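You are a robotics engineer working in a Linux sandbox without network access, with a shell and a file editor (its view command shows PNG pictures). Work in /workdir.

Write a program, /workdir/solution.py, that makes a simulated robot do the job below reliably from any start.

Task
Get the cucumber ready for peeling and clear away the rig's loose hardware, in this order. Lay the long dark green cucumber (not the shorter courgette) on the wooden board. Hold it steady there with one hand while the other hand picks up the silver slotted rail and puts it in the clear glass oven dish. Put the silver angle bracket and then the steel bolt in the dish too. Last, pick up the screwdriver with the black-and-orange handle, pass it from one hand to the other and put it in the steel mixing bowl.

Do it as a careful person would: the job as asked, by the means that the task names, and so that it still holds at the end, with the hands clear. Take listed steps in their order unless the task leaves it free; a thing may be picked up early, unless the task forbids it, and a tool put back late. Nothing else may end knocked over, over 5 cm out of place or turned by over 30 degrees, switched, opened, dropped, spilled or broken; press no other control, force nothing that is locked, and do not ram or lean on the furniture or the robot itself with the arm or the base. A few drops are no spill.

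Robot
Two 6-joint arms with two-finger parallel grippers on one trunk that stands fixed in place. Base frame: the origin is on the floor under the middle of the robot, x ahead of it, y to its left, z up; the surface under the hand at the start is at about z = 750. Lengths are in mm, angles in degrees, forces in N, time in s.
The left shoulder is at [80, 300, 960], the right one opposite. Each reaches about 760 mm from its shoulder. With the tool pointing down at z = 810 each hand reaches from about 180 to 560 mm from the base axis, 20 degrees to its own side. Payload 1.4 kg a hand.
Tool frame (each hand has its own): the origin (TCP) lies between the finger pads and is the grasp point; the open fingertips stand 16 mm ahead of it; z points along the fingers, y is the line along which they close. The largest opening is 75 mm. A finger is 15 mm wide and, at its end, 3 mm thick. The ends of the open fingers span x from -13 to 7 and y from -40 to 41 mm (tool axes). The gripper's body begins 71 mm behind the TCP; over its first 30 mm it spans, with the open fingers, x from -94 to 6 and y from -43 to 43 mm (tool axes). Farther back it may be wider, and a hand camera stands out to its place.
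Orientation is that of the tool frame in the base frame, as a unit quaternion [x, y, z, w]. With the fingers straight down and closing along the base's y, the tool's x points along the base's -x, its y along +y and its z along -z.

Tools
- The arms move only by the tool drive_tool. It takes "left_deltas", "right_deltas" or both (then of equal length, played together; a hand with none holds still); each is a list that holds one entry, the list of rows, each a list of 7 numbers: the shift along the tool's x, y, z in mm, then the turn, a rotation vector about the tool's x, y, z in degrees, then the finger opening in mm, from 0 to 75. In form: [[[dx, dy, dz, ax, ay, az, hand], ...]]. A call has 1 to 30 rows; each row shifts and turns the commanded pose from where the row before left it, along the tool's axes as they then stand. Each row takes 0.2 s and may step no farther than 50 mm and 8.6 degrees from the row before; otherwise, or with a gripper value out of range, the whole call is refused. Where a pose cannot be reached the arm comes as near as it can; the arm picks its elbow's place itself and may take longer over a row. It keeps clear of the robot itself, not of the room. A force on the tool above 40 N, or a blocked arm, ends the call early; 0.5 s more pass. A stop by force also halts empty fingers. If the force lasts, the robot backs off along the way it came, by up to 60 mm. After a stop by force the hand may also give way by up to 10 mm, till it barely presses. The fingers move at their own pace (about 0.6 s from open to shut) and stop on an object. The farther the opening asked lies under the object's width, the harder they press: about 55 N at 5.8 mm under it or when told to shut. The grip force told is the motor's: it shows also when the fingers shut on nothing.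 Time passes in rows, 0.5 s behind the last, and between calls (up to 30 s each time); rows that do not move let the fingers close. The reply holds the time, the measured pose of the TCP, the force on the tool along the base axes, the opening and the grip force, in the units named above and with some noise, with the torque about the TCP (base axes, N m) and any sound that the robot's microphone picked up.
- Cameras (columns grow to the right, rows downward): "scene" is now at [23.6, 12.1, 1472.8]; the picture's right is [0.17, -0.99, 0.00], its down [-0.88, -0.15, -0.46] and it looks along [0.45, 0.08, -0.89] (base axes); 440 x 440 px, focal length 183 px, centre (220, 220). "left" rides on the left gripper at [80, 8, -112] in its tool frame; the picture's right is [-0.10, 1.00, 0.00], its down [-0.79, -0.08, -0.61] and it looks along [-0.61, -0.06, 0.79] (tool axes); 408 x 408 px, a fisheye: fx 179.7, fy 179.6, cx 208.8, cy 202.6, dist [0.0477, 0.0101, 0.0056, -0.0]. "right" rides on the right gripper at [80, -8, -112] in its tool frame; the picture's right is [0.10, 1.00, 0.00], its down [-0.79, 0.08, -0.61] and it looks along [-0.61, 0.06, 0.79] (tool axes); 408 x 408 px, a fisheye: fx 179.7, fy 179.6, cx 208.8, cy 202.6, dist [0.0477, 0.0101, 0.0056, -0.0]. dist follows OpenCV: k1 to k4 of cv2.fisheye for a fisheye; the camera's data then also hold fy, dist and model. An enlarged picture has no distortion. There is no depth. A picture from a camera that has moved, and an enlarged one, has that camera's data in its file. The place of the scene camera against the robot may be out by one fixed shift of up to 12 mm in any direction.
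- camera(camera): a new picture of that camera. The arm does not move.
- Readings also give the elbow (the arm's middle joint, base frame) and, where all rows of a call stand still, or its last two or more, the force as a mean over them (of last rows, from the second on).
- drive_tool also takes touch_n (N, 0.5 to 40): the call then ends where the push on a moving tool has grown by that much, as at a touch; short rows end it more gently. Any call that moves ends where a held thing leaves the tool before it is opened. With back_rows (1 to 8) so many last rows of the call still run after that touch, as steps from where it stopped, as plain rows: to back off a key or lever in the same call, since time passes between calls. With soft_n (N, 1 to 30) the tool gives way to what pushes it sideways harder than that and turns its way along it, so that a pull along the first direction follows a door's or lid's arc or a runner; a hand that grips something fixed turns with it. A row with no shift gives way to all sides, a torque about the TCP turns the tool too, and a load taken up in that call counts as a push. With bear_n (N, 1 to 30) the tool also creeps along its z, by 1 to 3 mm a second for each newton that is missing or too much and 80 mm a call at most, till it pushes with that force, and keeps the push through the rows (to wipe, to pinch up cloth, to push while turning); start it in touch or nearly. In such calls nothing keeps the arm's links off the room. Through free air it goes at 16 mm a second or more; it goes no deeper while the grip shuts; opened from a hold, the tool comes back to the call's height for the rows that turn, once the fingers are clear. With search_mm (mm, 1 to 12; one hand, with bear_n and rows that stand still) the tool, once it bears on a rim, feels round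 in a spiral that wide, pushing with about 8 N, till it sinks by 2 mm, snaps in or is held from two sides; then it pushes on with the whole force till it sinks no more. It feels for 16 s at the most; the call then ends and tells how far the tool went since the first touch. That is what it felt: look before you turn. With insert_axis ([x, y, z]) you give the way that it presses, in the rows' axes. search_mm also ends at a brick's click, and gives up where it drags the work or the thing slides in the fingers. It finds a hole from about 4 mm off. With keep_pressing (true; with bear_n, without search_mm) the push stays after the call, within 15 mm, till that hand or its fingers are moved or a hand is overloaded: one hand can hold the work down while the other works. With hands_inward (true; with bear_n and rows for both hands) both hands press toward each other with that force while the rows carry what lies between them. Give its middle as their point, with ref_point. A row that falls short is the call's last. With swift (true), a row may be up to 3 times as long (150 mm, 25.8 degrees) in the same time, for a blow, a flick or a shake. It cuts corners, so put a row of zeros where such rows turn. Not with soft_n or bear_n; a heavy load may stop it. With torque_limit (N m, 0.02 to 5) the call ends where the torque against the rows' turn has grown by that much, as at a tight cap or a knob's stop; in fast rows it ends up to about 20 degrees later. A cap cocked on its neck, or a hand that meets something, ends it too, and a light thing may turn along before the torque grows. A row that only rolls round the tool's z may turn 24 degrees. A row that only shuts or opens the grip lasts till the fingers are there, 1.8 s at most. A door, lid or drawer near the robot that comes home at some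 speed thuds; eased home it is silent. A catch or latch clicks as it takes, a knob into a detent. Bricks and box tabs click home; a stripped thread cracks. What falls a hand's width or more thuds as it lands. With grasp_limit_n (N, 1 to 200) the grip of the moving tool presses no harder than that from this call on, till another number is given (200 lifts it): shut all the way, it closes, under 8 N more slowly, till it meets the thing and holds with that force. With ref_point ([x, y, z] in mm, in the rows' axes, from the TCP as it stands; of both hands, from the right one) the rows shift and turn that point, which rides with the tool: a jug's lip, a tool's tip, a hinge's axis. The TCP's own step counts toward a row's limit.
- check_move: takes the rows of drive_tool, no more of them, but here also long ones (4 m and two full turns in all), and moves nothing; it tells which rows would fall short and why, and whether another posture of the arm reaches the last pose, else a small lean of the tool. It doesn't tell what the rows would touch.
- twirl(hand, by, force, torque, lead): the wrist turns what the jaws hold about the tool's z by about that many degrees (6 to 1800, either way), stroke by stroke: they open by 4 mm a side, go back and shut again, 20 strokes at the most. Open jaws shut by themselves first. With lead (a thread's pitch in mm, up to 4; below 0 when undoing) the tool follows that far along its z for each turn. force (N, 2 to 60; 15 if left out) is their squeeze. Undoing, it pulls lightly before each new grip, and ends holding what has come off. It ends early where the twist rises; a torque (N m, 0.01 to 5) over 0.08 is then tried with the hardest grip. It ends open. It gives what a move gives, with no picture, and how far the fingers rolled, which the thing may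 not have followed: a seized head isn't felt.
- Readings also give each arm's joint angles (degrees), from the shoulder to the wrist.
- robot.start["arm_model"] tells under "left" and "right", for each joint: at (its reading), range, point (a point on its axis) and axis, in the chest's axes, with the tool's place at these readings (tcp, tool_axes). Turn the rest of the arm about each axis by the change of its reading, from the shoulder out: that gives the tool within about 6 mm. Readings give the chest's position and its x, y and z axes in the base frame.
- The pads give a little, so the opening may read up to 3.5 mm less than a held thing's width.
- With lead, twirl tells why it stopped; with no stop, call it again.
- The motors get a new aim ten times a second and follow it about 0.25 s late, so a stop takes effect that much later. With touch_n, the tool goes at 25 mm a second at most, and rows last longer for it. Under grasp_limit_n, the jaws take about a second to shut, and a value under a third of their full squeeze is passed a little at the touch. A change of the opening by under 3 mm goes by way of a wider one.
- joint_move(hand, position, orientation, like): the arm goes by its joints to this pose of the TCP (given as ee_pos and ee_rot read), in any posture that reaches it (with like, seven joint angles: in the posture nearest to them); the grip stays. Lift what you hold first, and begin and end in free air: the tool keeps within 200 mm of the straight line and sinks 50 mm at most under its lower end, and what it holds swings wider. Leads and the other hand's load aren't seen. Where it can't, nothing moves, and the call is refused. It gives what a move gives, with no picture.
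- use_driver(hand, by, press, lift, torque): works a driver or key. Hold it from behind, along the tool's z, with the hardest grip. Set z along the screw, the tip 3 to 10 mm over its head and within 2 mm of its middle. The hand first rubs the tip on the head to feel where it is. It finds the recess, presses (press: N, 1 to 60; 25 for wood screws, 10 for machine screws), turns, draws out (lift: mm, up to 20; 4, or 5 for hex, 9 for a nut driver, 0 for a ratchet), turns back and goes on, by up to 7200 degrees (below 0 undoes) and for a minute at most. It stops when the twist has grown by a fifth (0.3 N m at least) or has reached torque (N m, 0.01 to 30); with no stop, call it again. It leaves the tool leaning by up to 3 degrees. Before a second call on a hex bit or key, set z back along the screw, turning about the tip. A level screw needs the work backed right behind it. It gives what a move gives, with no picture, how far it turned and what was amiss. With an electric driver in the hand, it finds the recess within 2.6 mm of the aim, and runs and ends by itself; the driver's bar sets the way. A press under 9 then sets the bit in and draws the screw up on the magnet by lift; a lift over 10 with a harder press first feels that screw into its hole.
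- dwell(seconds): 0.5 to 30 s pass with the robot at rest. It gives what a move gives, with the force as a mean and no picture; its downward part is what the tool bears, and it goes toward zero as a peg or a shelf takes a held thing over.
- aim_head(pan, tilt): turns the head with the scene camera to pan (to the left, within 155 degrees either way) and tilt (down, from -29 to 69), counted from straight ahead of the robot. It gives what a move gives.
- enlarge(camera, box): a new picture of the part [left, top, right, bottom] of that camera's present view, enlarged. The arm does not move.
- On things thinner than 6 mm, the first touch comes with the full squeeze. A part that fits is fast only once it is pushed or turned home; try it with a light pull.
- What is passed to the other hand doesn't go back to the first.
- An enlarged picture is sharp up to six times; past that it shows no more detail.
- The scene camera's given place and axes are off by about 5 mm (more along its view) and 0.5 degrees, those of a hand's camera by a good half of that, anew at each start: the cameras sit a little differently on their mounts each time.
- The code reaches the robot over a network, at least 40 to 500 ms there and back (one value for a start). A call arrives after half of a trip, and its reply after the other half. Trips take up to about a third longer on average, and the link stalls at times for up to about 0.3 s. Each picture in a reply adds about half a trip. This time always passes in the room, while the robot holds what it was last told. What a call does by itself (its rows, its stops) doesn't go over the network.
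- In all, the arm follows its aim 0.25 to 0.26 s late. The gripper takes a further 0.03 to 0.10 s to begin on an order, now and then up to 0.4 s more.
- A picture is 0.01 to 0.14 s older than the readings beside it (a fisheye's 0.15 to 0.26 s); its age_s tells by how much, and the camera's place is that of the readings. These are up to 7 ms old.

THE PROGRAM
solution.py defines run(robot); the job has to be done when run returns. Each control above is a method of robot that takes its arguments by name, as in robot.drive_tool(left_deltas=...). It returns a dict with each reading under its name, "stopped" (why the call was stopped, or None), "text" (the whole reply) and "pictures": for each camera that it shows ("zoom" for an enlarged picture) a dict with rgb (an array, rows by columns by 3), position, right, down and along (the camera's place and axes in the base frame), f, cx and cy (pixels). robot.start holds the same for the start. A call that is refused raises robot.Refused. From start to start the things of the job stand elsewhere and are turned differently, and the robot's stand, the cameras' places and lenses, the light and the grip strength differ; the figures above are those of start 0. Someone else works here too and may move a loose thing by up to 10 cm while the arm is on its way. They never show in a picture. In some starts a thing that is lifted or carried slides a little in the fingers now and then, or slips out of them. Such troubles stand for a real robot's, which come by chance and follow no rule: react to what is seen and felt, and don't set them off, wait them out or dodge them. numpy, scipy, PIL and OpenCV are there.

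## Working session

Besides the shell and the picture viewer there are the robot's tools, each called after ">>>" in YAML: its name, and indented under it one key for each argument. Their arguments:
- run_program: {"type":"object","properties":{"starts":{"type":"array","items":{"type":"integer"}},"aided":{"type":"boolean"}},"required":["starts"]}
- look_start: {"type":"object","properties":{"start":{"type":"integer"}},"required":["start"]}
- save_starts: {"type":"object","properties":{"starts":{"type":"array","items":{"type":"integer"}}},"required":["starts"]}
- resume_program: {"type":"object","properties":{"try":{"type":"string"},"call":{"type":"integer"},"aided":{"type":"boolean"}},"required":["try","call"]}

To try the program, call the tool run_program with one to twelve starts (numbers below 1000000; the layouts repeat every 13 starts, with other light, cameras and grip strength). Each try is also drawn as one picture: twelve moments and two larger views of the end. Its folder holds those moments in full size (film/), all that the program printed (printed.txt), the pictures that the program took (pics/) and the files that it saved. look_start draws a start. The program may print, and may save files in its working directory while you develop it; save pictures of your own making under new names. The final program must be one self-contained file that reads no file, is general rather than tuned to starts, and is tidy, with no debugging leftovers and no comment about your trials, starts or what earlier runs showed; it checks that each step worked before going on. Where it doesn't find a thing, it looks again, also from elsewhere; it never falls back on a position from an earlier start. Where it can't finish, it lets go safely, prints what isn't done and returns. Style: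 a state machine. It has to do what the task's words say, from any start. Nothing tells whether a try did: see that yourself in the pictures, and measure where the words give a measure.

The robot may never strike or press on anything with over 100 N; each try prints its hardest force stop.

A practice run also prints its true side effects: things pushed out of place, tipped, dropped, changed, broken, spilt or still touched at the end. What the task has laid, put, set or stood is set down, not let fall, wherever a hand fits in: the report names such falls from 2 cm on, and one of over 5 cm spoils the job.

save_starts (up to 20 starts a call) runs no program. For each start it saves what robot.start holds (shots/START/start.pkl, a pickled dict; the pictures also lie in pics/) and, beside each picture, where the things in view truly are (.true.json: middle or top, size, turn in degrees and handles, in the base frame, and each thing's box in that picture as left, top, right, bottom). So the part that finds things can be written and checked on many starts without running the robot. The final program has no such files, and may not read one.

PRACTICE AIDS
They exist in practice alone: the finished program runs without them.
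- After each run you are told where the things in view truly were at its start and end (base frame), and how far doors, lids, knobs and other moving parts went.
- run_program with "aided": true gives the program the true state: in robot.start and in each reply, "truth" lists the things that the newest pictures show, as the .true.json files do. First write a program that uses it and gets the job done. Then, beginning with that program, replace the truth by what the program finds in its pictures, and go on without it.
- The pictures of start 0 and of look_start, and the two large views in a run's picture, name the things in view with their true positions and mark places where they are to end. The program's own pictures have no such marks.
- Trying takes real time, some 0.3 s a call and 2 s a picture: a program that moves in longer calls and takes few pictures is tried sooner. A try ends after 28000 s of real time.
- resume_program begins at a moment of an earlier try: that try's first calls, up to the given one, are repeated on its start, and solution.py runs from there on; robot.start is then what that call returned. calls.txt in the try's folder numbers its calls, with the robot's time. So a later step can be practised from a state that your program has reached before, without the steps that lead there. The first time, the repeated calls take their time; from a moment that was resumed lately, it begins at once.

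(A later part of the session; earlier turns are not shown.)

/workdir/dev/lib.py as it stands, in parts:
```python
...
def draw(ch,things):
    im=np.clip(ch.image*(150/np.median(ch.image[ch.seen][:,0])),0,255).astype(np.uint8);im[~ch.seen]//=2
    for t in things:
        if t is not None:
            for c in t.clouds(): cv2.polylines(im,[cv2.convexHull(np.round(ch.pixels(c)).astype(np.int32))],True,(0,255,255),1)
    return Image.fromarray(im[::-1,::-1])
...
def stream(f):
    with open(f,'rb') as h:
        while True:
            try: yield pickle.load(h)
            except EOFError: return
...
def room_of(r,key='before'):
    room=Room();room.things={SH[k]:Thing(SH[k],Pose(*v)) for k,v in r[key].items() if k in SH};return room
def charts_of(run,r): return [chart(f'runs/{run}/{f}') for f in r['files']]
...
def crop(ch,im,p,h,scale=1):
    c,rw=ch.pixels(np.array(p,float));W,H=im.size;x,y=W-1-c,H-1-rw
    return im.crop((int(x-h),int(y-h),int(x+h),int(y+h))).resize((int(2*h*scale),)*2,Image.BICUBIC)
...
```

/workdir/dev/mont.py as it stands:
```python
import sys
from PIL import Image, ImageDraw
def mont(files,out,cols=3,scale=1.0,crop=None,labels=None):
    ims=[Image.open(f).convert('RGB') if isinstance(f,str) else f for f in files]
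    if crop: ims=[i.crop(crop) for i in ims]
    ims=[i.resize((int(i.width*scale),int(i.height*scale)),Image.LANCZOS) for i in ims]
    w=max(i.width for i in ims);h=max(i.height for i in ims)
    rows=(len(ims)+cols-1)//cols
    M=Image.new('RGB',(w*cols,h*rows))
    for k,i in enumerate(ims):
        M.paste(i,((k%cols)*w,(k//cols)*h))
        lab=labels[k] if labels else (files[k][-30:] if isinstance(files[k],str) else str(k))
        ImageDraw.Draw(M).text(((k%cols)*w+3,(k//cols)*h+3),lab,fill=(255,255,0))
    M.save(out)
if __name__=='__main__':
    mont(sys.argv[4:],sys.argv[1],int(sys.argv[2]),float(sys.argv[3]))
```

```bash
cd /workdir; cat dev/p1_geometry.py; cat dev/z_debug.py; cat dev/build.sh
```

```text
import collections
import contextlib
import enum
import functools
import itertools

import cv2
import numpy as np
from scipy.spatial.transform import Rotation

TABLE = 750.0           # height of the table top
PITCH = 100.0           # spacing of the lines ruled on the table
UP = np.array([0.0, 0.0, 1.0])
FINGERS_DOWN = np.diag([-1.0, 1.0, -1.0])
OPEN = 75.0


# ---------------------------------------------------------------- geometry

def rotation(vector):
    """Rotation matrix of a rotation vector in radians."""
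    return cv2.Rodrigues(np.asarray(vector, float))[0]


def turn(axis, degrees):
    return rotation(np.radians(degrees) * np.asarray(axis, float))


def rotvec(matrix):
    return Rotation.from_matrix(matrix).as_rotvec()


def unit(vector):
    return np.asarray(vector, float) / (np.linalg.norm(vector) + 1e-12)


def heading(degrees):
    return np.array([np.cos(np.radians(degrees)), np.sin(np.radians(degrees)), 0.0])


def bearing(vector):
    return float(np.degrees(np.arctan2(vector[1], vector[0])))


def dot(first, second):
    return (first * second).sum(-1)


def spun(vectors, axis, angles):
    """Vectors turned about an axis by angles in radians."""
    angles = np.asarray(angles)[..., None]
    along = dot(vectors, axis)[..., None] * axis
    return along + (vectors - along) * np.cos(angles) + np.cross(axis, vectors) * np.sin(angles)


def angle_about(axis, first, second):
    """Radians by which first must turn about the axis to lie over second."""
    return np.arctan2(np.cross(first, second) @ axis, dot(first, second) - (first @ axis) * (second @ axis))


class Pose:
    """A place p and axes R (as columns), or a whole stack of them."""

    def __init__(self, p=(0, 0, 0), R=None):
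        self.p = np.array(p, float)
        self.R = np.eye(3) if R is None else np.array(R, float)

    def __matmul__(self, other):
        return Pose(self.p + (self.R @ other.p[..., None])[..., 0], self.R @ other.R)

    def __getitem__(self, index):
        return Pose(self.p[index], np.broadcast_to(self.R, self.p.shape + (3,))[index])

    def inverse(self):
        return Pose(-self.R.T @ self.p, self.R.T)

    def to_world(self, points):
        return np.asarray(points, float) @ self.R.T + self.p

    def to_local(self, points):
        return (np.asarray(points, float) - self.p) @ self.R

    def shifted(self, vector):
        return Pose(self.p + vector, self.R)

    def raised(self, height):
        return self.shifted(height * UP)

    def backed(self, distance):
        """This tool pose, drawn back along its fingers."""
        return self.shifted(-distance * self.R[..., 2])

    def nudged(self, step):
        """This pose after a shift and a turn about its own origin, both in base axes."""
        return Pose(self.p + step[:3], rotation(step[3:]) @ self.R)

    def step_to(self, other):
        return np.r_[other.p - self.p, rotvec(other.R @ self.R.T)]


def attitudes(yaws, pitches, rolls):
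    """The rotation matrices for all combinations of these angles."""
    return Rotation.from_euler("ZYX", list(itertools.product(yaws, pitches, rolls)), degrees=True).as_matrix()


def upright(x, y, z, yaw):
    return Pose([x, y, z], turn(UP, yaw))


def pointing(p, yaw=0.0, lean=0.0, toward=0.0):
    """Tool pose with the fingers down, turned by yaw, then leaning toward a bearing."""
    return Pose(p, turn(heading(toward - 90), lean) @ turn(UP, yaw) @ FINGERS_DOWN)


# ---------------------------------------------------------------- cameras

class View:
    """One picture with its lens, and the pose it was truly taken from."""

    def __init__(self, picture):
        self.rgb = picture["rgb"].astype(np.float32)
        u, _, v = np.linalg.svd(np.array([picture[k] for k in ("right", "down", "along")], float).T)
        self.pose = Pose(picture["position"], u @ v)
        self.focal = np.array([picture["f"], picture.get("fy", picture["f"])], float)
        self.centre = np.array([picture["cx"], picture["cy"]], float) - 0.5
        self.fisheye = picture["dist"] if picture.get("model") == "fisheye" else None
        self.size = self.rgb.shape[0]
        self.hidden = np.zeros(self.rgb.shape[:2], np.uint8)
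        if self.fisheye is not None:
            rows, columns = np.indices(self.hidden.shape)
            self.hidden[np.hypot(columns - self.centre[0], rows - self.centre[1]) > 0.5 * self.size] = 1

    def project(self, points):
        local = self.pose.to_local(points)
        if self.fisheye is None:
            return self.centre + self.focal * local[..., :2] / np.maximum(local[..., 2:], 1.0)
        radius = np.hypot(local[..., 0], local[..., 1]) + 1e-9
        angle = np.arctan2(radius, local[..., 2])
        bent = angle * np.polyval([*self.fisheye[::-1], 1.0], angle ** 2)
        return self.centre + self.focal * local[..., :2] * (bent / radius)[..., None]

    def rays(self, pixels):
        """Directions in the base frame through these pixels."""
        flat = (np.asarray(pixels, float) - self.centre) / self.focal
        if self.fisheye is None:
            return np.concatenate([flat, np.ones_like(flat[..., :1])], -1) @ self.pose.R.T
        bent = np.linalg.norm(flat, axis=-1, keepdims=True) + 1e-9
        angle = bent
        for _ in range(6):
            angle = bent / np.polyval([*self.fisheye[::-1], 1.0], angle ** 2)
        return np.concatenate([flat / bent * np.sin(angle), np.cos(angle)], -1) @ self.pose.R.T

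    def on_level(self, pixels, height):
        rays = self.rays(pixels)
        return self.pose.p + rays * (height - self.pose.p[2]) / np.minimum(rays[..., 2:], -1e-3)

    def hide(self, clouds):
        """Mark what lies behind these convex clouds of points as out of sight."""
        for cloud in clouds:
            cloud = cloud[self.pose.to_local(cloud)[:, 2] > 10]
            if len(cloud) > 2:
                outline = cv2.convexHull(self.project(cloud).clip(-3000, 3000).astype(np.int32))
                cv2.fillConvexPoly(self.hidden, outline, 1)
                cv2.polylines(self.hidden, [outline], True, 1, 5)

    def sample(self, points):
        """The colours where a grid of points shows, and which of them are in sight."""
        pixels = self.project(points).astype(np.float32)
        columns, rows = np.ascontiguousarray(pixels[..., 0]), np.ascontiguousarray(pixels[..., 1])
        inside = (pixels.min(-1) > 1) & (pixels.max(-1) < self.size - 2)
        inside &= cv2.remap(self.hidden, columns, rows, cv2.INTER_NEAREST) == 0
        return cv2.remap(self.rgb, columns, rows, cv2.INTER_LINEAR), inside


def table_points(centre, half, step):
    """A grid of points on the table, to half (one number, or x and y) around the centre."""
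    x, y = np.meshgrid(*[c + np.arange(-h, h + step / 2, step)
                         for c, h in zip(centre[:2], np.broadcast_to(half, 2))], indexing="ij")
    return np.stack([x, y, np.full_like(x, TABLE)], -1)


def chroma(rgb):
    """Redness (log R/G) and yellowness (log G/B): colour apart from brightness."""
    logs = np.log(rgb + 4.0)
    return logs[..., 0] - logs[..., 1], logs[..., 1] - logs[..., 2]


def table_colour(rgb):
    """The table's colour among these pixels (the yellowest thing there is), or None."""
    red, yellow = chroma(rgb)
    warm = (red > 0.15) & (red < 0.6) & (yellow > 0.55)
    if warm.sum() < 500:
        return None
    return np.median(rgb[warm & (yellow > np.percentile(yellow[warm], 85) - 0.15)], 0)


# ---------------------------------------------------------------- the table's grid as a gauge

def grid_marks(view, centre, half, step=1.5):
    """Points on the table's lines: rays in camera axes, the base axis each line fixes, weights."""
    points = table_points(centre, half, step)
    image, usable = view.sample(points)
    away = points - view.pose.p
    usable &= (away ** 2).sum(-1) / abs(away[0, 0, 2]) / view.focal[0] < 4.5
    smooth = cv2.GaussianBlur(image, (0, 0), 1.5)
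    colour = table_colour(smooth[usable])
    if colour is None:
        return np.zeros((0, 3)), np.zeros(0, int), np.zeros(0)
    red, yellow = np.subtract(chroma(smooth), np.reshape(chroma(colour), (2, 1, 1)))
    table = usable & (abs(red - 0.02) < 0.11) & (yellow > -0.22)
    table = cv2.erode(table.astype(np.uint8), np.ones((5, 5))).astype(np.float32)
    light = np.log(image[..., 1] + 0.5 * image[..., 0] + 4)
    found = []
    for axis in (0, 1):
        shade, mask, places = [np.ascontiguousarray(a if axis else a.swapaxes(0, 1))
                               for a in (light, table, points)]
        shade = cv2.GaussianBlur(shade, (0, 1), 1.0)
        mask = mask * np.roll(mask, 4, 1) * np.roll(mask, -4, 1)
        cover = cv2.blur(mask, (1, 13))
        flanks = [cv2.blur((np.roll(shade, k, 1) - shade) * mask, (1, 13)) / (cover + 1e-6)
                  for k in (4, -4)]
        depth = (flanks[0] + flanks[1]) / 2
        peak = (cover > 0.75) & (np.minimum(*flanks) > 0.018) & (depth < 0.2)
        peak &= depth >= cv2.dilate(depth * (cover > 0.75), np.ones((1, 15)))
        peak[np.arange(len(peak)) % 4 > 0] = False
        before, at, after = np.roll(depth, 1, 1)[peak], depth[peak], np.roll(depth, -1, 1)[peak]
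        marks = places[peak]
        marks[:, axis] += step * np.clip(
            0.5 * (before - after) / np.minimum(before - 2 * at + after, -1e-6), -0.5, 0.5)
        found.append((view.pose.to_local(marks), np.full(len(at), axis), np.minimum(at / 0.06, 1)))
    return [np.concatenate(part) for part in zip(*found)]


def fit_grid(marks, frame, mount, phase, spread, step=np.zeros(6),
             scales=(20, 14, 9, 6, 4, 2.5, 1.5, 1.5)):
    """The step of a frame that carries a camera (at mount) which puts the marks on the grid.

    Returns the step, its covariance, and which marks agree with it."""
    rays, axis, weight = marks
    index = np.arange(len(axis))
    prior = np.linalg.inv(spread)
    for scale in np.repeat(scales, 3):
        moved = frame.nudged(step)
        camera = moved @ mount
        way = rays @ camera.R.T
        way = way / -np.minimum(way[:, 2:], -1e-3)
        hits = camera.p + way * (camera.p[2] - TABLE)
        miss = (hits[index, axis] - phase[axis] + PITCH / 2) % PITCH - PITCH / 2
        slope = np.c_[np.eye(2)[axis], way[index, axis]]
        jacobian = np.c_[slope, np.cross(hits - moved.p, slope)]
        slant = np.linalg.norm(way, axis=1)
        width = scale * slant / 1.2
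        trust = weight / (1 + (miss / width) ** 2) ** 2 / width ** 2 / 3
        information = jacobian.T @ (jacobian * trust[:, None]) + prior
        step = step - np.linalg.solve(information, jacobian.T @ (trust * miss) + prior @ step)
    return step, np.linalg.inv(information), abs(miss) < 1.6 * slant


def spread_of(mm, degrees):
    return np.diag(np.r_[np.full(3, mm), np.full(3, np.radians(degrees))] ** 2)


# ---------------------------------------------------------------- arm kinematics

class Kinematics:
    """The six joints of an arm, with room for the errors that its motors' readings hide.

    errors holds six joint offsets, then a shift and a turn of the whole arm about the
    place where its tool stood at the start."""

    JOINTS = [0, 1, 3, 4, 5, 6]

    def __init__(self, model, chest):
        self.home = np.radians(model["at"])[self.JOINTS]
        self.limits = np.radians(model["range"])[self.JOINTS]
        self.points = np.array(model["point"])[self.JOINTS] + chest
        self.axes = np.array([unit(model["axis"][j]) for j in self.JOINTS])
        u, _, v = np.linalg.svd(np.array(model["tool_axes"]).T)
        self.tool = Pose(np.array(model["tcp"]) + chest, u @ v)
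        self.set_errors(np.zeros(12))

    def set_errors(self, errors):
        self.errors = errors
        spin = rotation(errors[9:])
        bent = self.chain(self.home + errors[:6])[0]
        self.stand = Pose(self.tool.p + errors[6:9] - spin @ bent.p, spin)

    def chain(self, joints):
        """Tool pose, joint places and joint axes, as the motors would have them."""
        spin, shift, places, axes = np.eye(3), np.zeros(3), [], []
        for point, axis, angle in zip(self.points, self.axes, joints - self.home):
            places.append(spin @ point + shift)
            axes.append(spin @ axis)
            spin = spin @ rotation(axis * angle)
            shift = places[-1] - spin @ point
        return Pose(shift, spin) @ self.tool, np.array(places), np.array(axes)

    def as_read(self, joints):
        return self.chain(joints)[0]

    def true(self, joints):
        return self.stand @ self.chain(joints + self.errors[:6])[0]

    def refine(self, joints, tool):
        """Sharpen coarsely read joint angles by the finer reading of the tool's pose."""
        pose, places, axes = self.chain(joints)
        scale = np.repeat([1.0, 300.0], 3)
        jacobian = np.c_[np.cross(axes, pose.p - places), axes] * scale
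        return joints + np.linalg.solve(jacobian @ jacobian.T + 400 * np.eye(6),
                                        jacobian @ (pose.step_to(tool) * scale))

    def skeleton(self, joints):
        """The true tool pose, and the corners of the arm from the shoulder to the wrist."""
        tool, (_, shoulder, elbow, wrist, swivel, _), axes = self.chain(joints + self.errors[:6])
        crook = elbow + 60 * unit(spun(wrist - elbow, axes[2], np.radians(-76)))
        return self.stand @ tool, self.stand.to_world([shoulder, elbow, crook, wrist, swivel])

    def solve(self, pose):
        """Joint readings that truly bring the tool to a pose (or a stack of them), elbow up.

        Also returns the degrees left to the nearest joint's end: below 0 the pose is out of reach."""
        base, shoulder, elbow, wrist, swivel, roll = self.points
        yaw_axis, pitch_axis, _, _, swivel_axis, roll_axis = self.axes
        moved = self.stand.inverse() @ pose @ self.tool.inverse()
        hub = roll + roll_axis * ((swivel - roll) @ roll_axis)
        outward = moved.p + moved.R @ hub - base
        yaw = angle_about(yaw_axis, hub - base, outward)
        fingers = spun(moved.R @ roll_axis, yaw_axis, -yaw)
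        side = pitch_axis @ np.cross(swivel_axis, roll_axis)
        swing = np.arcsin(np.clip(fingers @ pitch_axis * np.sign(side), -1, 1)) \
            - np.arctan(pitch_axis @ roll_axis / side)
        pitch = angle_about(pitch_axis, spun(roll_axis, swivel_axis, swing), fingers)
        twist = angle_about(roll_axis, (spun(pitch_axis, yaw_axis, yaw)[..., None, :] @ moved.R)[..., 0, :],
                            spun(pitch_axis, swivel_axis, -swing))
        reach = base + spun(outward, yaw_axis, -yaw) - spun(hub - wrist, pitch_axis, pitch) - shoulder
        upper, fore = elbow - shoulder, wrist - elbow
        cosine = (dot(reach, reach) - upper @ upper - fore @ fore) / 2 / np.sqrt((upper @ upper) * (fore @ fore))
        crook = np.arccos(np.clip(cosine, -1, 1))
        bend = crook - angle_about(pitch_axis, upper, fore)
        lift = angle_about(pitch_axis, upper + spun(fore, pitch_axis, bend), reach)
        joints = self.home - self.errors[:6] + np.stack([yaw, lift, bend, pitch - lift - bend, swing, twist], -1)
        room = np.minimum(joints - self.limits[:, 0], self.limits[:, 1] - joints).min(-1)
        return joints, np.minimum(np.degrees(room), np.degrees(crook) - 14)

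    def sensitivity(self, joints):
        """How the true tool pose changes with each of the errors."""
        errors, before = self.errors, self.true(joints)
        columns = []
        for change in np.eye(12) * 1e-4:
            self.set_errors(errors + change)
            columns.append(before.step_to(self.true(joints)) / 1e-4)
        self.set_errors(errors)
        return np.array(columns).T


# ======== development logging only
import time as _time, pickle as _pickle, traceback as _tb
from PIL import Image as _Image
np.set_printoptions(precision=1,suppress=True,linewidth=220)
_LOG=open('log.txt','w');_S={'truth':{},'clock':0,'n':0,'maps':0}
def log(*a): print(f"[{_S['n']} {_S['clock']:.0f}s cpu{_time.process_time():.0f}]",*a,file=_LOG,flush=True)
_N={'cucumber':('cucumber',0),'board':('wooden board',0),'rail':('slotted rail',90),'bracket':('angle bracket',90),'bolt':('bolt',0),'screwdriver':('cross screwdriver',0),'bowl':('steel mixing bowl',0),'dish':('oven dish',0),'gourd':('bottle gourd',0),'gauge':('sizing gauge',90)}
def _truth(r):
    t=r.get('truth')
    if t is None: return
    for x in (t if isinstance(t,list) else t.get('things',[])):
        o=_S['truth'].get(x['name'])
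        if o and 'centre' in x and _S.get('held')!=x['name'] and np.linalg.norm(np.subtract(o['centre'],x['centre']))>8: log('   TRUTH moved',x['name'],o['centre'],'->',x['centre'],x.get('yaw'),x.get('tilt'))
        _S['truth'][x['name']]=x
_DROP=False
def _drop(r,k):
    # fault injection for testing the recovery: let go once in mid-carry
    key=[x for x in k if x.endswith('_deltas')][0];arm=_S['job'].arms[key[:-7]];rows=k[key][0]
    if not arm.load or len(rows)<4 or not np.any(np.array(rows)[:,:6]): return None
    rng=_S.setdefault('rng',np.random.default_rng(int(r.start['pictures']['scene']['rgb'].sum())));tag=(arm.name,arm.load.shape.name)
    left=_S.setdefault('drops',{});left[tag]=left.get(tag,int(rng.choice([0,1,1,2,3,99],p=[.15,.2,.2,.1,.05,.3])))-1
    if left[tag]!=-1: return None
    cut=int(len(rows)*rng.uniform(.3,1))+1;r.drive_tool(**{key:[rows[:cut]]});a=r.drive_tool(**{key:[[[0.]*6+[min(75.,arm.width+16)]]*3]})
    log('   TEXT DROP',tag,np.round(a[arm.name+'_ee_pos']));_S['n']+=2
    a=dict(r.drive_tool(**{key:[[[0.]*7]*3]}));a['stopped']='dropped for a test' if a[arm.name+'_width']<.5 else None
    if not a['stopped'] and cut<len(rows): _S['n']+=1;return r.drive_tool(**{key:[rows[cut:]]})
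    return a
class _Robot:
    def __init__(s,r): s.r=r;s.start=r.start;s.Refused=r.Refused;_pickle.dump({a:b for a,b in r.start.items() if a not in('truth','pictures','text')},_DRV);_truth(r.start)
    def __getattr__(s,n):
        def call(**k):
            r=(_DROP and n=='drive_tool' and _drop(s.r,k)) or getattr(s.r,n)(**k);_S['n']+=1;_S['clock']=r.get('clock',_S['clock']);_truth(r)
            if r.get('stopped'): log('   STOP',r['stopped'],r.get('left_force'),r.get('right_force'))
            if n=='drive_tool':
                _S['last']=r
                _pickle.dump(dict(k=k,r={a:b for a,b in r.items() if a not in('truth','pictures','text')},load={a.name:a.load.shape.name for a in _S['job'].arms.values() if a.load}),_DRV);_DRV.flush()
                for line in r['text'].split('\n'):
                    if any(w in line.lower() for w in('sound','short','heard','reach')): log('   TEXT',line[:220])
            return r
        return call
def _d(p):
    z=p.R[:,2];return f'{p.p.round()} lean{np.degrees(np.arccos(np.clip(-z[2],-1,1))):.0f} yaw{bearing(-p.R[:,0]):.0f}'
def _off():
    j=_S['job'];b=_S['truth'].get('sizing gauge') or _S['truth'].get('bottle gourd')
    if 'off' not in _S and j.head.phase is not None and 'steel mixing bowl' in _S['truth']:
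        b=np.array(_S['truth']['steel mixing bowl']['centre'][:2])-[710,200];_S['off']=np.r_[(j.head.phase-np.array([-50.,0])-b+50)%100-50,0]
    return _S.get('off',np.zeros(3))
def _err(t):
    x=_S['truth'].get(_N[t.shape.name][0])
    if not x: return ''
    mid=t.pose.to_world((t.shape.low+t.shape.high)/2);e=(mid-np.array(x['centre'])-_off());p=t.shape.period or 1e-9
    return f"err {(e@t.pose.R).round()} yaw {(bearing(t.pose.R[:,0])-x['yaw']-_N[t.shape.name][1]+p/2)%p-p/2:.0f} tilt {x.get('tilt')}/{np.degrees(np.arccos(np.clip(t.pose.R[2,2],-1,1))):.0f}"
def _wrap(c,n,after=None,before=None):
    f=getattr(c,n) if not isinstance(c,dict) else c[n]
    def g(*a,**k):
        if before: before(*a,**k)
        r=f(*a,**k)
        if after: after(r,*a,**k)
        return r
    if isinstance(c,dict): c[n]=g
    else: setattr(c,n,g)
for _s in State:
    if _s is not State.DONE: _wrap(Job,_s.name.lower(),before=lambda j,n=_s.name:(_S.update(job=j),log('==',n,j.errand.shape.name)))
def _save(ch,things,tag):
    im=np.clip(ch.image*(150/max(np.median(ch.image[ch.seen][:,0]) if ch.seen.any() else 1,1)),0,255).astype(np.uint8);im[~ch.seen]//=2
    for t in things:
        for c in t.clouds(): cv2.polylines(im,[cv2.convexHull(np.round(ch.pixels(c)).astype(np.int32))],True,(0,255,255),1)
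    _Image.fromarray(im[::-1,::-1]).save(f"m{_S['n']:03d}_{tag}.jpg",quality=88)
def _noticed(r,room,shape,charts,*a,**k):
    t=room.things.get(shape);_dump(room,shape,charts,a,k,_S['before'])
    if r or t:
        v,m=judge([Matcher(c,shape,room.obstacles(shape)) for c in charts],t.pose);log('  notice',shape.name,r,t.pose.p.round(),f'{bearing(t.pose.R[:,0]):.0f} v{v:.2f} m{m:.2f}',_err(t))
    else: log('  notice',shape.name,'NONE')
    if not r or charts[0].seen.shape[0]<750 or shape is BOLT: _save(charts[0],room.things.values(),shape.name if charts[0].seen.shape[0]<750 else 'wide')
_wrap(Room,'notice',_noticed,lambda room,*a,**k:_S.update(before={s:Thing(s,t.pose) for s,t in room.things.items()}))
def _moved(r,arm,goal,*a,**k):
    if a==(8,) and np.linalg.norm(goal.p-arm.pose.p)<3: return
    e=goal.step_to(arm.pose);log('  ',arm.name,'glide',goal.p.round(),'err',e[:3],np.degrees(np.linalg.norm(e[3:])).round(1),'F',_S['last'][arm.name+'_force'])
_wrap(Arm,'glide',_moved)
_wrap(Arm,'feel_way',lambda r,arm,g:log('  ',arm.name,'feel',g.p.round(),'left',round(r,1),'err',g.step_to(arm.pose)[:3]))
def _travelled(r,j,arm,goal):
    log('  ',arm.name,'travel',_d(goal),'err',goal.step_to(arm.pose)[:3],'q',np.degrees(arm.joints).round())
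_wrap(Job,'travel',_travelled)
def _gripped(r,arm,*a):
    log('  ',arm.name,'grip',round(arm.opening),'->',arm.width,_S['last'][arm.name+'_grasp_force']);_S.update(held=_N[_S['job'].errand.shape.name][0] if arm.opening==0 or any(a.load for a in _S['job'].arms.values()) else None)
_wrap(Arm,'open',_gripped);_wrap(Arm,'shut',_gripped)
_wrap(Map,'weigh',before=lambda m,im,t:m.__dict__.update(image=im,table=t))
def _dump(room,shape,charts,a,k,before):
    pk=lambda T:{s.name:(t.pose.p,t.pose.R) for s,t in T.items()}
    for c in charts:
        if not hasattr(c,'file'):
            _S['maps']+=1;c.file=f"c{_S['maps']:03d}.npz";np.savez_compressed(c.file,image=np.round(c.image).clip(0,255).astype(np.uint8),seen=c.seen,eye=c.eye,origin=c.origin,table=c.table)
    _pickle.dump(dict(n=_S['n'],shape=shape.name,files=[c.file for c in charts],a=a,k=k,before=pk(before),after=pk(room.things),truth=dict(_S['truth']),off=_off()),_NOT);_NOT.flush()
_NOT=open('notices.pkl','wb');_DRV=open('drives.pkl','wb')
def _pre(arm,ph): _S['pre']=arm.pose
def _looked(r,arm,ph):
    e=_S['pre'].step_to(arm.pose);log('  ',arm.name,'look',e[:3],np.degrees(e[3:]),('held '+_err(arm.held())) if arm.load else '')
_wrap(Arm,'look',_looked,_pre)
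_wrap(Arm,'find_fingertips',lambda r,arm:log('  ',arm.name,'tips',arm.mount_known,arm.mount.p))
def _sl0(j,arm): _S['pre']=arm.load.pose
_wrap(Job,'find_slide',lambda r,j,arm:log('   slide',_S['pre'].step_to(arm.load.pose)*[1,1,1,57,57,57],_err(arm.held())),_sl0)
_wrap(Job,'descend',lambda r,j,arm,t,g:log('   descend',r,_d(g),'at',t.pose.to_local(g.p).round(),_err(t)))
_wrap(Job,'still_there',lambda r,*a:r or log('   still_there False'))
_wrap(Job,'set_down',before=lambda j,arm,g,lay:log('   set_down',_d(g),'low',((g@arm.load.pose).to_world(arm.load.shape.skin)[:,2].min()).round(1)))
_wrap(globals(),'route',lambda r,*a,**k:log('   route',[len(l) for l in r]))
_oi=Trouble.__init__
Trouble.__init__=lambda s,*a:(_oi(s,*a),log('!! TROUBLE',*a))[0]
def run(robot):
    try: Job(_Robot(robot)).run()
    except Exception: log(_tb.format_exc());raise
    log('END')
#!/bin/sh
# build.sh [final|drop]
cd /workdir; cat dev/p[0-9]_*.py > solution.py; [ "$1" = final ] || cat dev/z_debug.py >> solution.py
[ "$1" = drop ] && sed -i 's/^_DROP=False/_DROP=True/' solution.py
python -c "import ast;ast.parse(open('solution.py').read())"
```

```bash
cd /workdir; cat dev/L; for s in 21 22; do echo "=== $s"; grep -nE "==|TROUBLE|DROP|notice (bracket|rail|bolt)|TRUTH" runs/013_start$s/log.txt | cut -c1-170 | sed -n 1,90p; done
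```

```text
#!/bin/sh
# L run from to [grep -v pattern]
awk -v a=$2 -v b=$3 '{n=substr($1,2)+0; if (substr($1,1,1)!="[" || (n>=a && n<=b)) print}' runs/$1/log.txt | grep -v "route\|notice \(bowl\|gourd\|gauge\|board\) True${4:+\\|$4}" | sed 's/ [0-9]*s cpu[0-9]*\]/]/; s/  */ /g; s/\. / /g; s/\.\]/]/g; s/\[ /[/g' | cut -c1-150
=== 21
1:[2 1s cpu1] == SURVEY cucumber
16:[20 13s cpu6]   notice rail True [ 423. -269.  750.] 0 v1.00 m0.99 err [-2.  0.  0.] yaw 0 tilt 0/0
17:[20 13s cpu6]   notice bracket True [ 409. -325.  750.] 177 v1.00 m0.97 err [ 0. -0.  0.] yaw 0 tilt 0/0
18:[20 13s cpu7]   notice bolt True [ 301. -198.  750.] -155 v1.00 m0.72 err [ 2.  0. -0.] yaw -1 tilt 0/0
23:[20 13s cpu9] == FIND cucumber
24:[20 13s cpu9] == PICK cucumber
37:[36 50s cpu10] == PLACE cucumber
39:[37 53s cpu11]    TEXT DROP ('left', 'cucumber') [341. -18. 884.]
41:[41 66s cpu11] !! TROUBLE the cucumber slipped out of the left hand
42:[41 66s cpu11] == RECOVER cucumber
47:[43 72s cpu11] == FIND cucumber
58:[51 73s cpu16]   notice rail True [ 423. -269.  750.] 0 v1.00 m0.98 err [-2.  0.  0.] yaw 0 tilt 0/0
59:[51 73s cpu16]   notice bracket True [ 409. -325.  750.] 177 v1.00 m0.97 err [ 0. -0.  0.] yaw 0 tilt 0/0
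60:[51 73s cpu16]   notice bolt True [ 301. -198.  750.] -155 v1.00 m0.70 err [ 2.  0. -0.] yaw -1 tilt 0/0
62:[51 73s cpu16] == PICK cucumber
68:[55 89s cpu18]   notice bolt True [ 301. -197.  750.] -156 v1.00 m0.79 err [ 1. -1. -0.] yaw -2 tilt 0/0
78:[67 109s cpu18] == PLACE cucumber
92:[84 137s cpu19] == CHECK cucumber
95:[86 137s cpu20] == FIND rail
96:[86 137s cpu20] == HOLD rail
102:[90 141s cpu21]   notice bolt True [ 300. -197.  750.] -156 v1.00 m0.80 err [ 2. -1. -0.] yaw -2 tilt 0/0
111:[102 162s cpu21] == PICK rail
120:[108 171s cpu23]   notice rail True [ 424. -269.  750.] 0 v1.00 m0.96 err [-0.  0.  0.] yaw 0 tilt 0/0
121:[108 171s cpu23]   notice bracket True [ 409. -325.  750.] 177 v1.00 m0.92 err [ 0. -0.  0.] yaw 0 tilt 0/0
133:[123 192s cpu23] == PLACE rail
135:[124 195s cpu24]    TEXT DROP ('right', 'rail') [ 608. -287.  902.]
137:[128 205s cpu24] !! TROUBLE the rail slipped out of the right hand
138:[128 205s cpu24] == RECOVER rail
142:[130 212s cpu24] == FIND rail
150:[137 212s cpu27]   notice rail True [ 601. -334.  756.] 80 v0.87 m0.76 err [-2.  1.  0.] yaw 1 tilt 0/0
151:[137 212s cpu27]   notice bracket True [ 409. -325.  750.] 177 v1.00 m0.96 err [ 0. -0.  0.] yaw 0 tilt 0/0
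152:[137 212s cpu28]   notice bolt True [ 301. -198.  750.] -155 v1.00 m0.69 err [ 1.  0. -0.] yaw -1 tilt 0/0
153:[137 212s cpu28] == PICK rail
154:[137 212s cpu28] !! TROUBLE the right hand cannot get at the rail
155:[137 212s cpu28] == RECOVER rail
157:[137 212s cpu28] == FIND rail
165:[144 212s cpu31]   notice rail True [ 601. -333.  756.] 79 v0.87 m0.77 err [-1.  1.  0.] yaw 0 tilt 0/0
166:[144 212s cpu32]   notice bracket True [ 409. -325.  750.] 177 v1.00 m0.96 err [ 0. -0.  0.] yaw 0 tilt 0/0
167:[144 212s cpu32]   notice bolt True [ 301. -198.  750.] -155 v1.00 m0.69 err [ 1.  0. -0.] yaw -1 tilt 0/0
172:[147 235s cpu32] == FIND bracket
173:[147 235s cpu32] == PICK bracket
178:[151 242s cpu34]   notice bracket True [ 410. -325.  750.] 178 v1.00 m0.89 err [-1. -0.  0.] yaw 1 tilt 0/0
188:[164 261s cpu35] == PLACE bracket
190:[165 264s cpu35]    TEXT DROP ('right', 'bracket') [ 659. -364.  870.]
192:[169 273s cpu35] !! TROUBLE the bracket slipped out of the right hand
193:[169 273s cpu35] == RECOVER bracket
198:[171 280s cpu35] == FIND bracket
209:[179 281s cpu40]   notice bracket True [ 647. -383.  756.] -170 v0.78 m0.97 err [ 2.  2. -3.] yaw 4 tilt 5/0
210:[179 281s cpu40]   notice bolt True [ 301. -198.  750.] -155 v1.00 m0.71 err [ 2.  0. -0.] yaw -1 tilt 0/0
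212:[179 281s cpu40] == PICK bracket
217:[183 298s cpu41]   notice bracket True [ 646. -381.  756.] -174 v0.83 m0.91 err [ 2.  0. -3.] yaw 0 tilt 5/0
218:[183 298s cpu41]   notice rail True [ 601. -336.  756.] 80 v0.84 m0.81 err [-4.  0.  0.] yaw 1 tilt 0/0
234:[202 324s cpu41] == PLACE bracket
248:[219 354s cpu42] == CHECK bracket
250:[221 354s cpu43]   notice bracket True [ 659. -341.  756.] -112 v1.00 m0.93 err [-0. -0.  0.] yaw 0 tilt 0/0
251:[221 354s cpu43] == FIND bolt
252:[221 354s cpu43] == PICK bolt
257:[226 365s cpu45]   notice bolt True [ 301. -198.  750.] -155 v1.00 m0.71 err [ 1.  0. -0.] yaw -1 tilt 0/0
264:[238 382s cpu46] == PLACE bolt
280:[256 417s cpu47] == CHECK bolt
282:[258 417s cpu47]   notice bolt True [ 665. -258.  756.] 99 v1.00 m0.73 err [ 1.  0. -0.] yaw 5 tilt 0/0
283:[258 417s cpu47] == FIND screwdriver
284:[258 417s cpu47] == PICK screwdriver
299:[278 451s cpu51] == HAND_OVER screwdriver
320:[302 505s cpu55] == PLACE screwdriver
322:[304 514s cpu55]    TEXT DROP ('left', 'screwdriver') [686. 210. 950.]
324:[308 520s cpu55] !! TROUBLE the screwdriver slipped out of the left hand
325:[308 520s cpu55] == RECOVER screwdriver
330:[310 528s cpu55] == FIND screwdriver
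332:[311 528s cpu55] == REVIEW screwdriver
342:[318 528s cpu58] == FINISH screwdriver
=== 22
1:[2 1s cpu1] == SURVEY cucumber
16:[20 9s cpu6]   notice rail True [ 481. -224.  750.] 0 v1.00 m0.97 err [-2.  1.  0.] yaw 0 tilt 0/0
17:[20 9s cpu6]   notice bracket True [ 481. -255.  750.] 180 v1.00 m0.97 err [ 0. -0.  0.] yaw 0 tilt 0/0
18:[20 9s cpu6]   notice bolt True [ 454. -174.  750.] 155 v1.00 m0.79 err [ 2.  1. -0.] yaw 1 tilt 0/0
21:[20 9s cpu8] == FIND cucumber
22:[20 9s cpu8] == PICK cucumber
34:[35 38s cpu10] == PLACE cucumber
43:[45 51s cpu11]    TEXT DROP ('left', 'cucumber') [480.  22. 814.]
49:[53 61s cpu11] !! TROUBLE the cucumber slipped out of the left hand
50:[53 61s cpu11] == RECOVER cucumber
56:[56 69s cpu11] == FIND cucumber
66:[63 69s cpu16]   notice rail True [ 481. -223.  750.] 0 v0.77 m0.97 err [-2.  1.  0.] yaw 0 tilt 0/0
67:[63 69s cpu16]   notice bracket True [ 481. -255.  750.] 180 v1.00 m0.97 err [ 0. -0.  0.] yaw 0 tilt 0/0
68:[63 69s cpu17]   notice bolt True [ 454. -174.  750.] 155 v1.00 m0.77 err [ 2.  1. -0.] yaw 1 tilt 0/0
70:[63 69s cpu17] == PICK cucumber
76:[67 82s cpu18]   notice bolt True [ 456. -172.  750.] 152 v1.00 m0.89 err [ 1. -1. -0.] yaw -2 tilt 0/0
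86:[80 98s cpu18] == PLACE cucumber
100:[96 120s cpu19] == CHECK cucumber
103:[98 120s cpu20] == FIND rail
104:[98 120s cpu20] == HOLD rail
110:[102 123s cpu21]   notice bolt True [ 456. -172.  750.] 152 v1.00 m0.90 err [ 1. -1. -0.] yaw -2 tilt 0/0
119:[116 141s cpu21] == PICK rail
127:[122 149s cpu23]   notice rail True [ 482. -225.  750.] 0 v0.80 m0.98 err [-0. -0.  0.] yaw 0 tilt 0/0
129:[122 149s cpu23]   notice bracket True [ 483. -256.  750.] 180 v0.94 m0.97 err [-2.  1.  0.] yaw 0 tilt 0/0
130:[122 149s cpu24]   notice bolt True [ 454. -176.  750.] 160 v1.00 m0.87 err [ 1.  3. -0.] yaw 6 tilt 0/0
137:[133 162s cpu24] == PLACE rail
139:[133 162s cpu24]    TEXT DROP ('right', 'rail') [ 418. -226.  844.]
141:[137 168s cpu24] !! TROUBLE the rail slipped out of the right hand
142:[137 168s cpu24] == RECOVER rail
147:[140 175s cpu24] == FIND rail
155:[147 175s cpu28]   notice rail True [ 481. -216.  750.] 174 v0.98 m0.98 err [ 1. -0.  0.] yaw 1 tilt 0/0
156:[147 175s cpu28]   notice bracket True [ 481. -259.  750.] 178 v1.00 m0.96 err [-0.  0.  0.] yaw 0 tilt 0/0
157:[147 175s cpu29]   notice bolt True [ 455. -173.  750.] 154 v1.00 m0.81 err [ 2.  1. -0.] yaw 0 tilt 0/0
158:[147 175s cpu29] == PICK rail
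163:[151 186s cpu30]   notice rail True [ 480. -217.  750.] 174 v0.92 m0.93 err [1. 1. 0.] yaw 1 tilt 0/0
165:[151 186s cpu31]   notice bracket True [ 481. -259.  750.] 180 v0.92 m0.93 err [-1.  0.  0.] yaw 2 tilt 0/0
166:[151 186s cpu31]   notice bolt True [ 454. -175.  750.] 156 v1.00 m0.82 err [ 2.  3. -0.] yaw 2 tilt 0/0
173:[163 201s cpu32] == PLACE rail
186:[179 227s cpu33] == CHECK rail
188:[181 227s cpu33]   notice rail True [ 712. -241.  756.] -98 v0.82 m0.96 err [ 2. -1.  0.] yaw 0 tilt 0/0
193:[184 236s cpu33] == FIND bracket
194:[184 236s cpu33] == PICK bracket
199:[188 244s cpu35]   notice bracket True [ 480. -260.  750.] 178 v1.00 m0.91 err [0. 1. 0.] yaw 0 tilt 0/0
201:[188 244s cpu36]   notice bolt True [ 453. -176.  750.] 158 v1.00 m0.77 err [ 2.  3. -0.] yaw 4 tilt 0/0
208:[200 258s cpu36] == PLACE bracket
217:[209 269s cpu37]    TEXT DROP ('right', 'bracket') [ 659. -188.  831.]
219:[213 274s cpu37] !! TROUBLE the bracket slipped out of the right hand
220:[213 274s cpu37] == RECOVER bracket
226:[216 284s cpu37] == FIND bracket
236:[223 284s cpu44]   notice bracket NONE
237:[223 284s cpu44]   notice bolt True [ 455. -173.  750.] 154 v1.00 m0.76 err [ 2.  0. -0.] yaw 0 tilt 0/0
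242:[233 296s cpu48]   notice bracket True [ 177. -352.  750.] -90 v0.76 m0.94 err [ 157. -475.   -6.] yaw 97 tilt 0/0
244:[233 296s cpu48] == PICK bracket
245:[233 296s cpu48] !! TROUBLE the right hand cannot get at the bracket
246:[233 296s cpu48] == RECOVER bracket
250:[234 303s cpu48] == FIND bracket
260:[241 303s cpu53]   notice bracket NONE
261:[241 303s cpu54]   notice bolt True [ 455. -173.  750.] 154 v1.00 m0.76 err [ 2.  0. -0.] yaw 0 tilt 0/0
266:[251 313s cpu56]   notice bracket True [ 177. -352.  750.] -90 v0.82 m0.90 err [ 153. -476.   -6.] yaw 98 tilt 0/0
268:[251 313s cpu56] == PICK bracket
269:[251 313s cpu56] !! TROUBLE the right hand cannot get at the bracket
270:[251 313s cpu56] == RECOVER bracket
274:[252 320s cpu56] == FIND bracket
284:[259 320s cpu61]   notice bracket NONE
285:[259 320s cpu61]   notice bolt True [ 455. -173.  750.] 154 v1.00 m0.76 err [ 2.  0. -0.] yaw 0 tilt 0/0
290:[269 329s cpu64]   notice bracket True [ 178. -354.  750.] -90 v0.84 m0.92 err [ 160. -474.   -6.] yaw 97 tilt 0/0
292:[269 329s cpu64] == PICK bracket
293:[269 329s cpu64] !! TROUBLE the right hand cannot get at the bracket
294:[269 329s cpu64] == RECOVER bracket
298:[270 335s cpu64] == FIND bracket
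308:[277 335s cpu68]   notice bracket NONE
309:[277 335s cpu69]   notice bolt True [ 455. -173.  750.] 154 v1.00 m0.76 err [ 2.  0. -0.] yaw 0 tilt 0/0
314:[287 345s cpu71]   notice bracket True [ 177. -351.  750.] -90 v0.80 m0.90 err [ 157. -474.   -6.] yaw 97 tilt 0/0
316:[287 345s cpu71] == PICK bracket
317:[287 345s cpu72] !! TROUBLE the right hand cannot get at the bracket
318:[287 345s cpu72] == RECOVER bracket
322:[288 351s cpu72] == FIND bracket
332:[295 351s cpu76]   notice bracket NONE
333:[295 351s cpu76]   notice bolt True [ 455. -173.  750.] 154 v1.00 m0.76 err [ 2.  0. -0.] yaw 0 tilt 0/0
338:[305 360s cpu78]   notice bracket True [ 177. -355.  750.] -90 v0.82 m0.90 err [ 161. -474.   -6.] yaw 97 tilt 0/0
340:[305 360s cpu78] == PICK bracket
341:[305 360s cpu79] !! TROUBLE the right hand cannot get at the bracket
342:[305 360s cpu79] == RECOVER bracket
346:[306 366s cpu79] == FIND bracket
356:[313 366s cpu83]   notice bracket NONE
357:[313 366s cpu83]   notice bolt True [ 455. -173.  750.] 154 v1.00 m0.76 err [ 2.  0. -0.] yaw 0 tilt 0/0
362:[323 375s cpu86]   notice bracket True [ 177. -357.  750.] -89 v0.81 m0.93 err [ 154. -477.   -6.] yaw 98 tilt 0/0
364:[323 375s cpu86] == PICK bracket
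365:[323 375s cpu86] !! TROUBLE the right hand cannot get at the bracket
366:[323 375s cpu86] == RECOVER bracket
```

```bash
cd /workdir; ls runs/013_start22 | grep -E "^m2[2-3]"; ls runs/013_start22; cat dev/S.py; cat dev/P.py; sed -n 226,245p runs/013_start22/log.txt | cut -c1-170
```

```text
m223_wide.jpg
c001.npz
c002.npz
c003.npz
c004.npz
c005.npz
c006.npz
c007.npz
c008.npz
c009.npz
c010.npz
c011.npz
c012.npz
c013.npz
c014.npz
c015.npz
c016.npz
c017.npz
c018.npz
c019.npz
c020.npz
c021.npz
c022.npz
c023.npz
c024.npz
c025.npz
c026.npz
c027.npz
c028.npz
c029.npz
c030.npz
c031.npz
c032.npz
c033.npz
c034.npz
c035.npz
c036.npz
c037.npz
c038.npz
c039.npz
c040.npz
calls.txt
drives.pkl
film
film.png
log.txt
m020_wide.jpg
m024_cucumber.jpg
m039_board.jpg
m063_wide.jpg
m067_bolt.jpg
m067_cucumber.jpg
m084_board.jpg
m098_cucumber.jpg
m102_bolt.jpg
m102_cucumber.jpg
m122_bolt.jpg
m122_bracket.jpg
m122_rail.jpg
m122_screwdriver.jpg
m147_wide.jpg
m151_bolt.jpg
m151_bracket.jpg
m151_rail.jpg
m151_screwdriver.jpg
m167_dish.jpg
m181_rail.jpg
m188_bolt.jpg
m188_bracket.jpg
m188_screwdriver.jpg
m205_dish.jpg
m223_wide.jpg
m241_wide.jpg
m259_wide.jpg
m277_wide.jpg
m295_wide.jpg
m313_wide.jpg
m331_wide.jpg
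m349_wide.jpg
notices.pkl
pics
printed.txt
solution.py
# S.py run:n:shape[:half] ... -> view/a.png with map + evidence for those notices
import sys
from lib import *
ims=[];labs=[]
for a in sys.argv[1:]:
    run,n,name,*h=a.split(':');sh=SH[name];h=int(h[0]) if h else int(sh.reach+45)
    r=[r for r in stream(f'runs/{run}/notices.pkl') if r['n']==int(n) and r['shape']==name][0];P=true_pose(r,name)
    room=room_of(r);after=room_of(r,'after')
    for ch in charts_of(run,r):
        m=Matcher(ch,sh,room.obstacles(sh));Q=polish([m],P)[1];print(a,'true',np.round(judge([m],P),2),'polished',np.round(judge([m],Q),2),perr(r,Thing(sh,Q)),(m.tally(Q)[:,2]/(m.tally(Q)[:,1]+1)*100).round())
        s=ch.seen;ims.append(crop(ch,draw(ch,[Thing(sh,Q)]),P.p,h,150/h));ch.seen=m.free;ims.append(crop(ch,evid(ch,'orange','metal','dark'),P.p,h,150/h));ch.seen=s;labs+=[a,'']
mont(ims,'view/a.png',min(len(ims),6 if len(ims)>8 else 4),labels=labs)
# P.py run call [call...] -> list of pics for those calls (via order of picture calls)
import glob,re,sys
def pic(run,call):
    calls=[l.split() for l in open(f'runs/{run}/calls.txt') if l[0].isdigit()]
    fs=sorted(glob.glob(f'runs/{run}/pics/*.png'),key=lambda f:int(f.split('/')[-1].split('_')[0]))
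    pc=[int(c[0]) for c in calls if c[3] in('camera','enlarge')]
    fs=fs[len(fs)-len(pc):]
    return fs[pc.index(call)]
if __name__=='__main__':
    sys.path.insert(0,'dev');from mont import mont
    f=[pic(a.split(':')[0],int(a.split(':')[1])) for a in sys.argv[1:]];print(f);mont(f,'view/a.png',min(len(f),3),1.0 if len(f)<4 else .8,labels=sys.argv[1:])
[216 284s cpu37] == FIND bracket
[216 284s cpu37]    right travel [ 230. -450.  950.] lean0 yaw-0 err [ 0.3 -0.   4.2] q [-32.   0. 111.  72.  90. -28.]
[216 284s cpu37]    left travel [300. 320. 960.] lean0 yaw-0 err [-1.9 -1.7  0.5] q [ -4.   5. 104.  73.  89.  -6.]
[223 284s cpu40]   notice board True [469.  18. 750.] 0 v0.82 m0.97 err [-3.  0.  0.] yaw 0 tilt 0/0
[223 284s cpu40]   notice bowl True [712. 199. 750.] 0 v1.00 m1.00 err [1. 2. 2.] yaw 0 tilt 0/0
[223 284s cpu40]   notice dish True [ 679. -251.  750.] 89 v1.00 m0.85 err [1. 2. 0.] yaw -1 tilt 0/0
[223 284s cpu41]   notice gauge False [354. 632. 750.] 0 v0.28 m0.86 err [ 3.  4. 90.] yaw 0 tilt 0/0
[223 284s cpu41]   notice gourd True [ 391. -505.  750.] 148 v0.94 m0.91 err [-7. -4.  6.] yaw -3 tilt 4/0
[223 284s cpu43]   notice cucumber True [472.  12. 772.] 180 v1.00 m0.94 err [3. 1. 0.] yaw -0 tilt 0/0
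[223 284s cpu44]   notice screwdriver True [ 418. -338.  750.] -171 v1.00 m0.84 err [-0.  1.  1.] yaw 0 tilt 0/0
[223 284s cpu44]   notice bracket NONE
[223 284s cpu44]   notice bolt True [ 455. -173.  750.] 154 v1.00 m0.76 err [ 2.  0. -0.] yaw 0 tilt 0/0
[224 293s cpu44]    right grip 75 -> 74.9 0.0
[224 293s cpu44]    route [15]
[225 296s cpu44]    right travel [ 340. -260.  920.] lean0 yaw-0 err [ 1.5 -2.2 -2. ] q [ 7. 18. 98. 68. 92. 12.]
[226 296s cpu45]    right look [3.3 1.4 2. ] [ 0.2 -0.1 -0.1] 
[233 296s cpu48]   notice bracket True [ 177. -352.  750.] -90 v0.76 m0.94 err [ 157. -475.   -6.] yaw 97 tilt 0/0
[233 296s cpu48]    left travel [300. 320. 960.] lean0 yaw-0 err [-1.9 -1.7  0.5] q [ -4.   5. 104.  73.  89.  -6.]
[233 296s cpu48] == PICK bracket
[233 296s cpu48] !! TROUBLE the right hand cannot get at the bracket
```

```bash
cd /workdir; cat dev/lib.py; cat > dev/t1.py <<'E'
from lib import *
run='013_start22'
rs=[r for r in stream(f'runs/{run}/notices.pkl') if r['n']==233]
r=rs[0];ims=[]
for r in rs:
  for ch in charts_of(run,r):
    after=room_of(r,'after')
    ims.append(crop(ch,draw(ch,list(after.things.values())),np.array([340,-260,750]),380,1.0))
r=[r for r in stream(f'runs/{run}/notices.pkl') if r['n']==223 and r['shape']=='bracket'][0]
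ch=charts_of(run,r)[0];ims.append(crop(ch,draw(ch,[]),np.array([660,-230,750]),190,2.0))
mont(ims,'view/a.png',2)
E
OMP_NUM_THREADS=1 python dev/t1.py
```

```text
import pickle,time,glob,os
_d=os.path.dirname(os.path.abspath(__file__))
for _f in sorted(glob.glob(_d+'/p[0-9]_*.py')): exec(compile(open(_f).read(),_f,'exec'))
from PIL import Image,ImageDraw
np.set_printoptions(precision=1,suppress=True,linewidth=200)
def unpack(h):
    v=View(h['pic']);v.pose=Pose(h['p'],h['R']);v.tool=Pose(*h['tool']) if h.get('tool') else None;v.width=h.get('width')
    if v.tool is not None: v.hide([v.tool.to_world(c) for c in jaw_clouds(v.width)])
    return v
NAMES={'cucumber':('cucumber',0),'board':('wooden board',0),'rail':('slotted rail',90),'bracket':('angle bracket',90),'bolt':('bolt',0),'screwdriver':('cross screwdriver',0),'bowl':('steel mixing bowl',0),'dish':('oven dish',0)}
def load(s):
    D=pickle.load(open(f'runs/005_start{s}/data.pkl','rb'));T=D['truth']
    b=np.array(T['steel mixing bowl']['centre'][:2])-[710,200]
    D['off']=np.r_[(D['phase']-np.array([-50.,0])-b+50)%100-50,0]
    return D
def tp(D,n):
    t=D['truth'][NAMES[n][0]];c=np.array(t['centre'])+D['off'];return upright(c[0],c[1],750,t['yaw']+NAMES[n][1])
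def err(D,t):
    if t is None: return '   NONE   '
    e=tp(D,t.shape.name).inverse()@t.pose;p=t.shape.period or 1e-9
    return f"{e.p[0]:.0f},{e.p[1]:.0f},{(bearing(e.R[:,0])+p/2)%p-p/2:.0f} m{t.match:.2f} v{t.visible:.1f}"
def draw(ch,things):
    im=np.clip(ch.image*(150/np.median(ch.image[ch.seen][:,0])),0,255).astype(np.uint8);im[~ch.seen]//=2
    for t in things:
        if t is not None:
            for c in t.clouds(): cv2.polylines(im,[cv2.convexHull(np.round(ch.pixels(c)).astype(np.int32))],True,(0,255,255),1)
    return Image.fromarray(im[::-1,::-1])
SH={s.name:s for s in SEARCH}
NAMES.update(gourd=('bottle gourd',0),gauge=('sizing gauge',90))
def stream(f):
    with open(f,'rb') as h:
        while True:
            try: yield pickle.load(h)
            except EOFError: return
@functools.lru_cache(maxsize=6)
def chart(f):
    d=np.load(f);m=Map.__new__(Map);m.image=d['image'].astype(np.float32);m.seen=d['seen'];m.eye=d['eye'];m.origin=d['origin'];m.table=d['table'];m.step=1.0
    m.evidence=m.weigh(m.image,m.table);return m
def room_of(r,key='before'):
    room=Room();room.things={SH[k]:Thing(SH[k],Pose(*v)) for k,v in r[key].items() if k in SH};return room
def charts_of(run,r): return [chart(f'runs/{run}/{f}') for f in r['files']]
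def true_pose(r,name):
    t=r['truth'].get(NAMES[name][0])
    if not t: return None
    sh=SH[name];P=upright(*(np.array(t['centre'])+r['off']),t['yaw']+NAMES[name][1]);P=P@Pose(-(sh.low+sh.high)/2)
    P.p[2]=750 if P.p[2]<753 else P.p[2];return P
def perr(r,t):
    P=true_pose(r,t.shape.name)
    if P is None: return '?'
    e=P.inverse()@t.pose;p=t.shape.period or 1e-9
    return f"{e.p[0]:.0f},{e.p[1]:.0f},{(bearing(e.R[:,0])+p/2)%p-p/2:.0f}"
def crop(ch,im,p,h,scale=1):
    c,rw=ch.pixels(np.array(p,float));W,H=im.size;x,y=W-1-c,H-1-rw
    return im.crop((int(x-h),int(y-h),int(x+h),int(y+h))).resize((int(2*h*scale),)*2,Image.BICUBIC)
def evid(ch,*cols):
    a=np.stack([(ch.evidence[c]+1)*127*ch.seen if c else np.zeros(ch.seen.shape) for c in cols],-1).astype(np.uint8);return Image.fromarray(a[::-1,::-1])
from mont import mont
```

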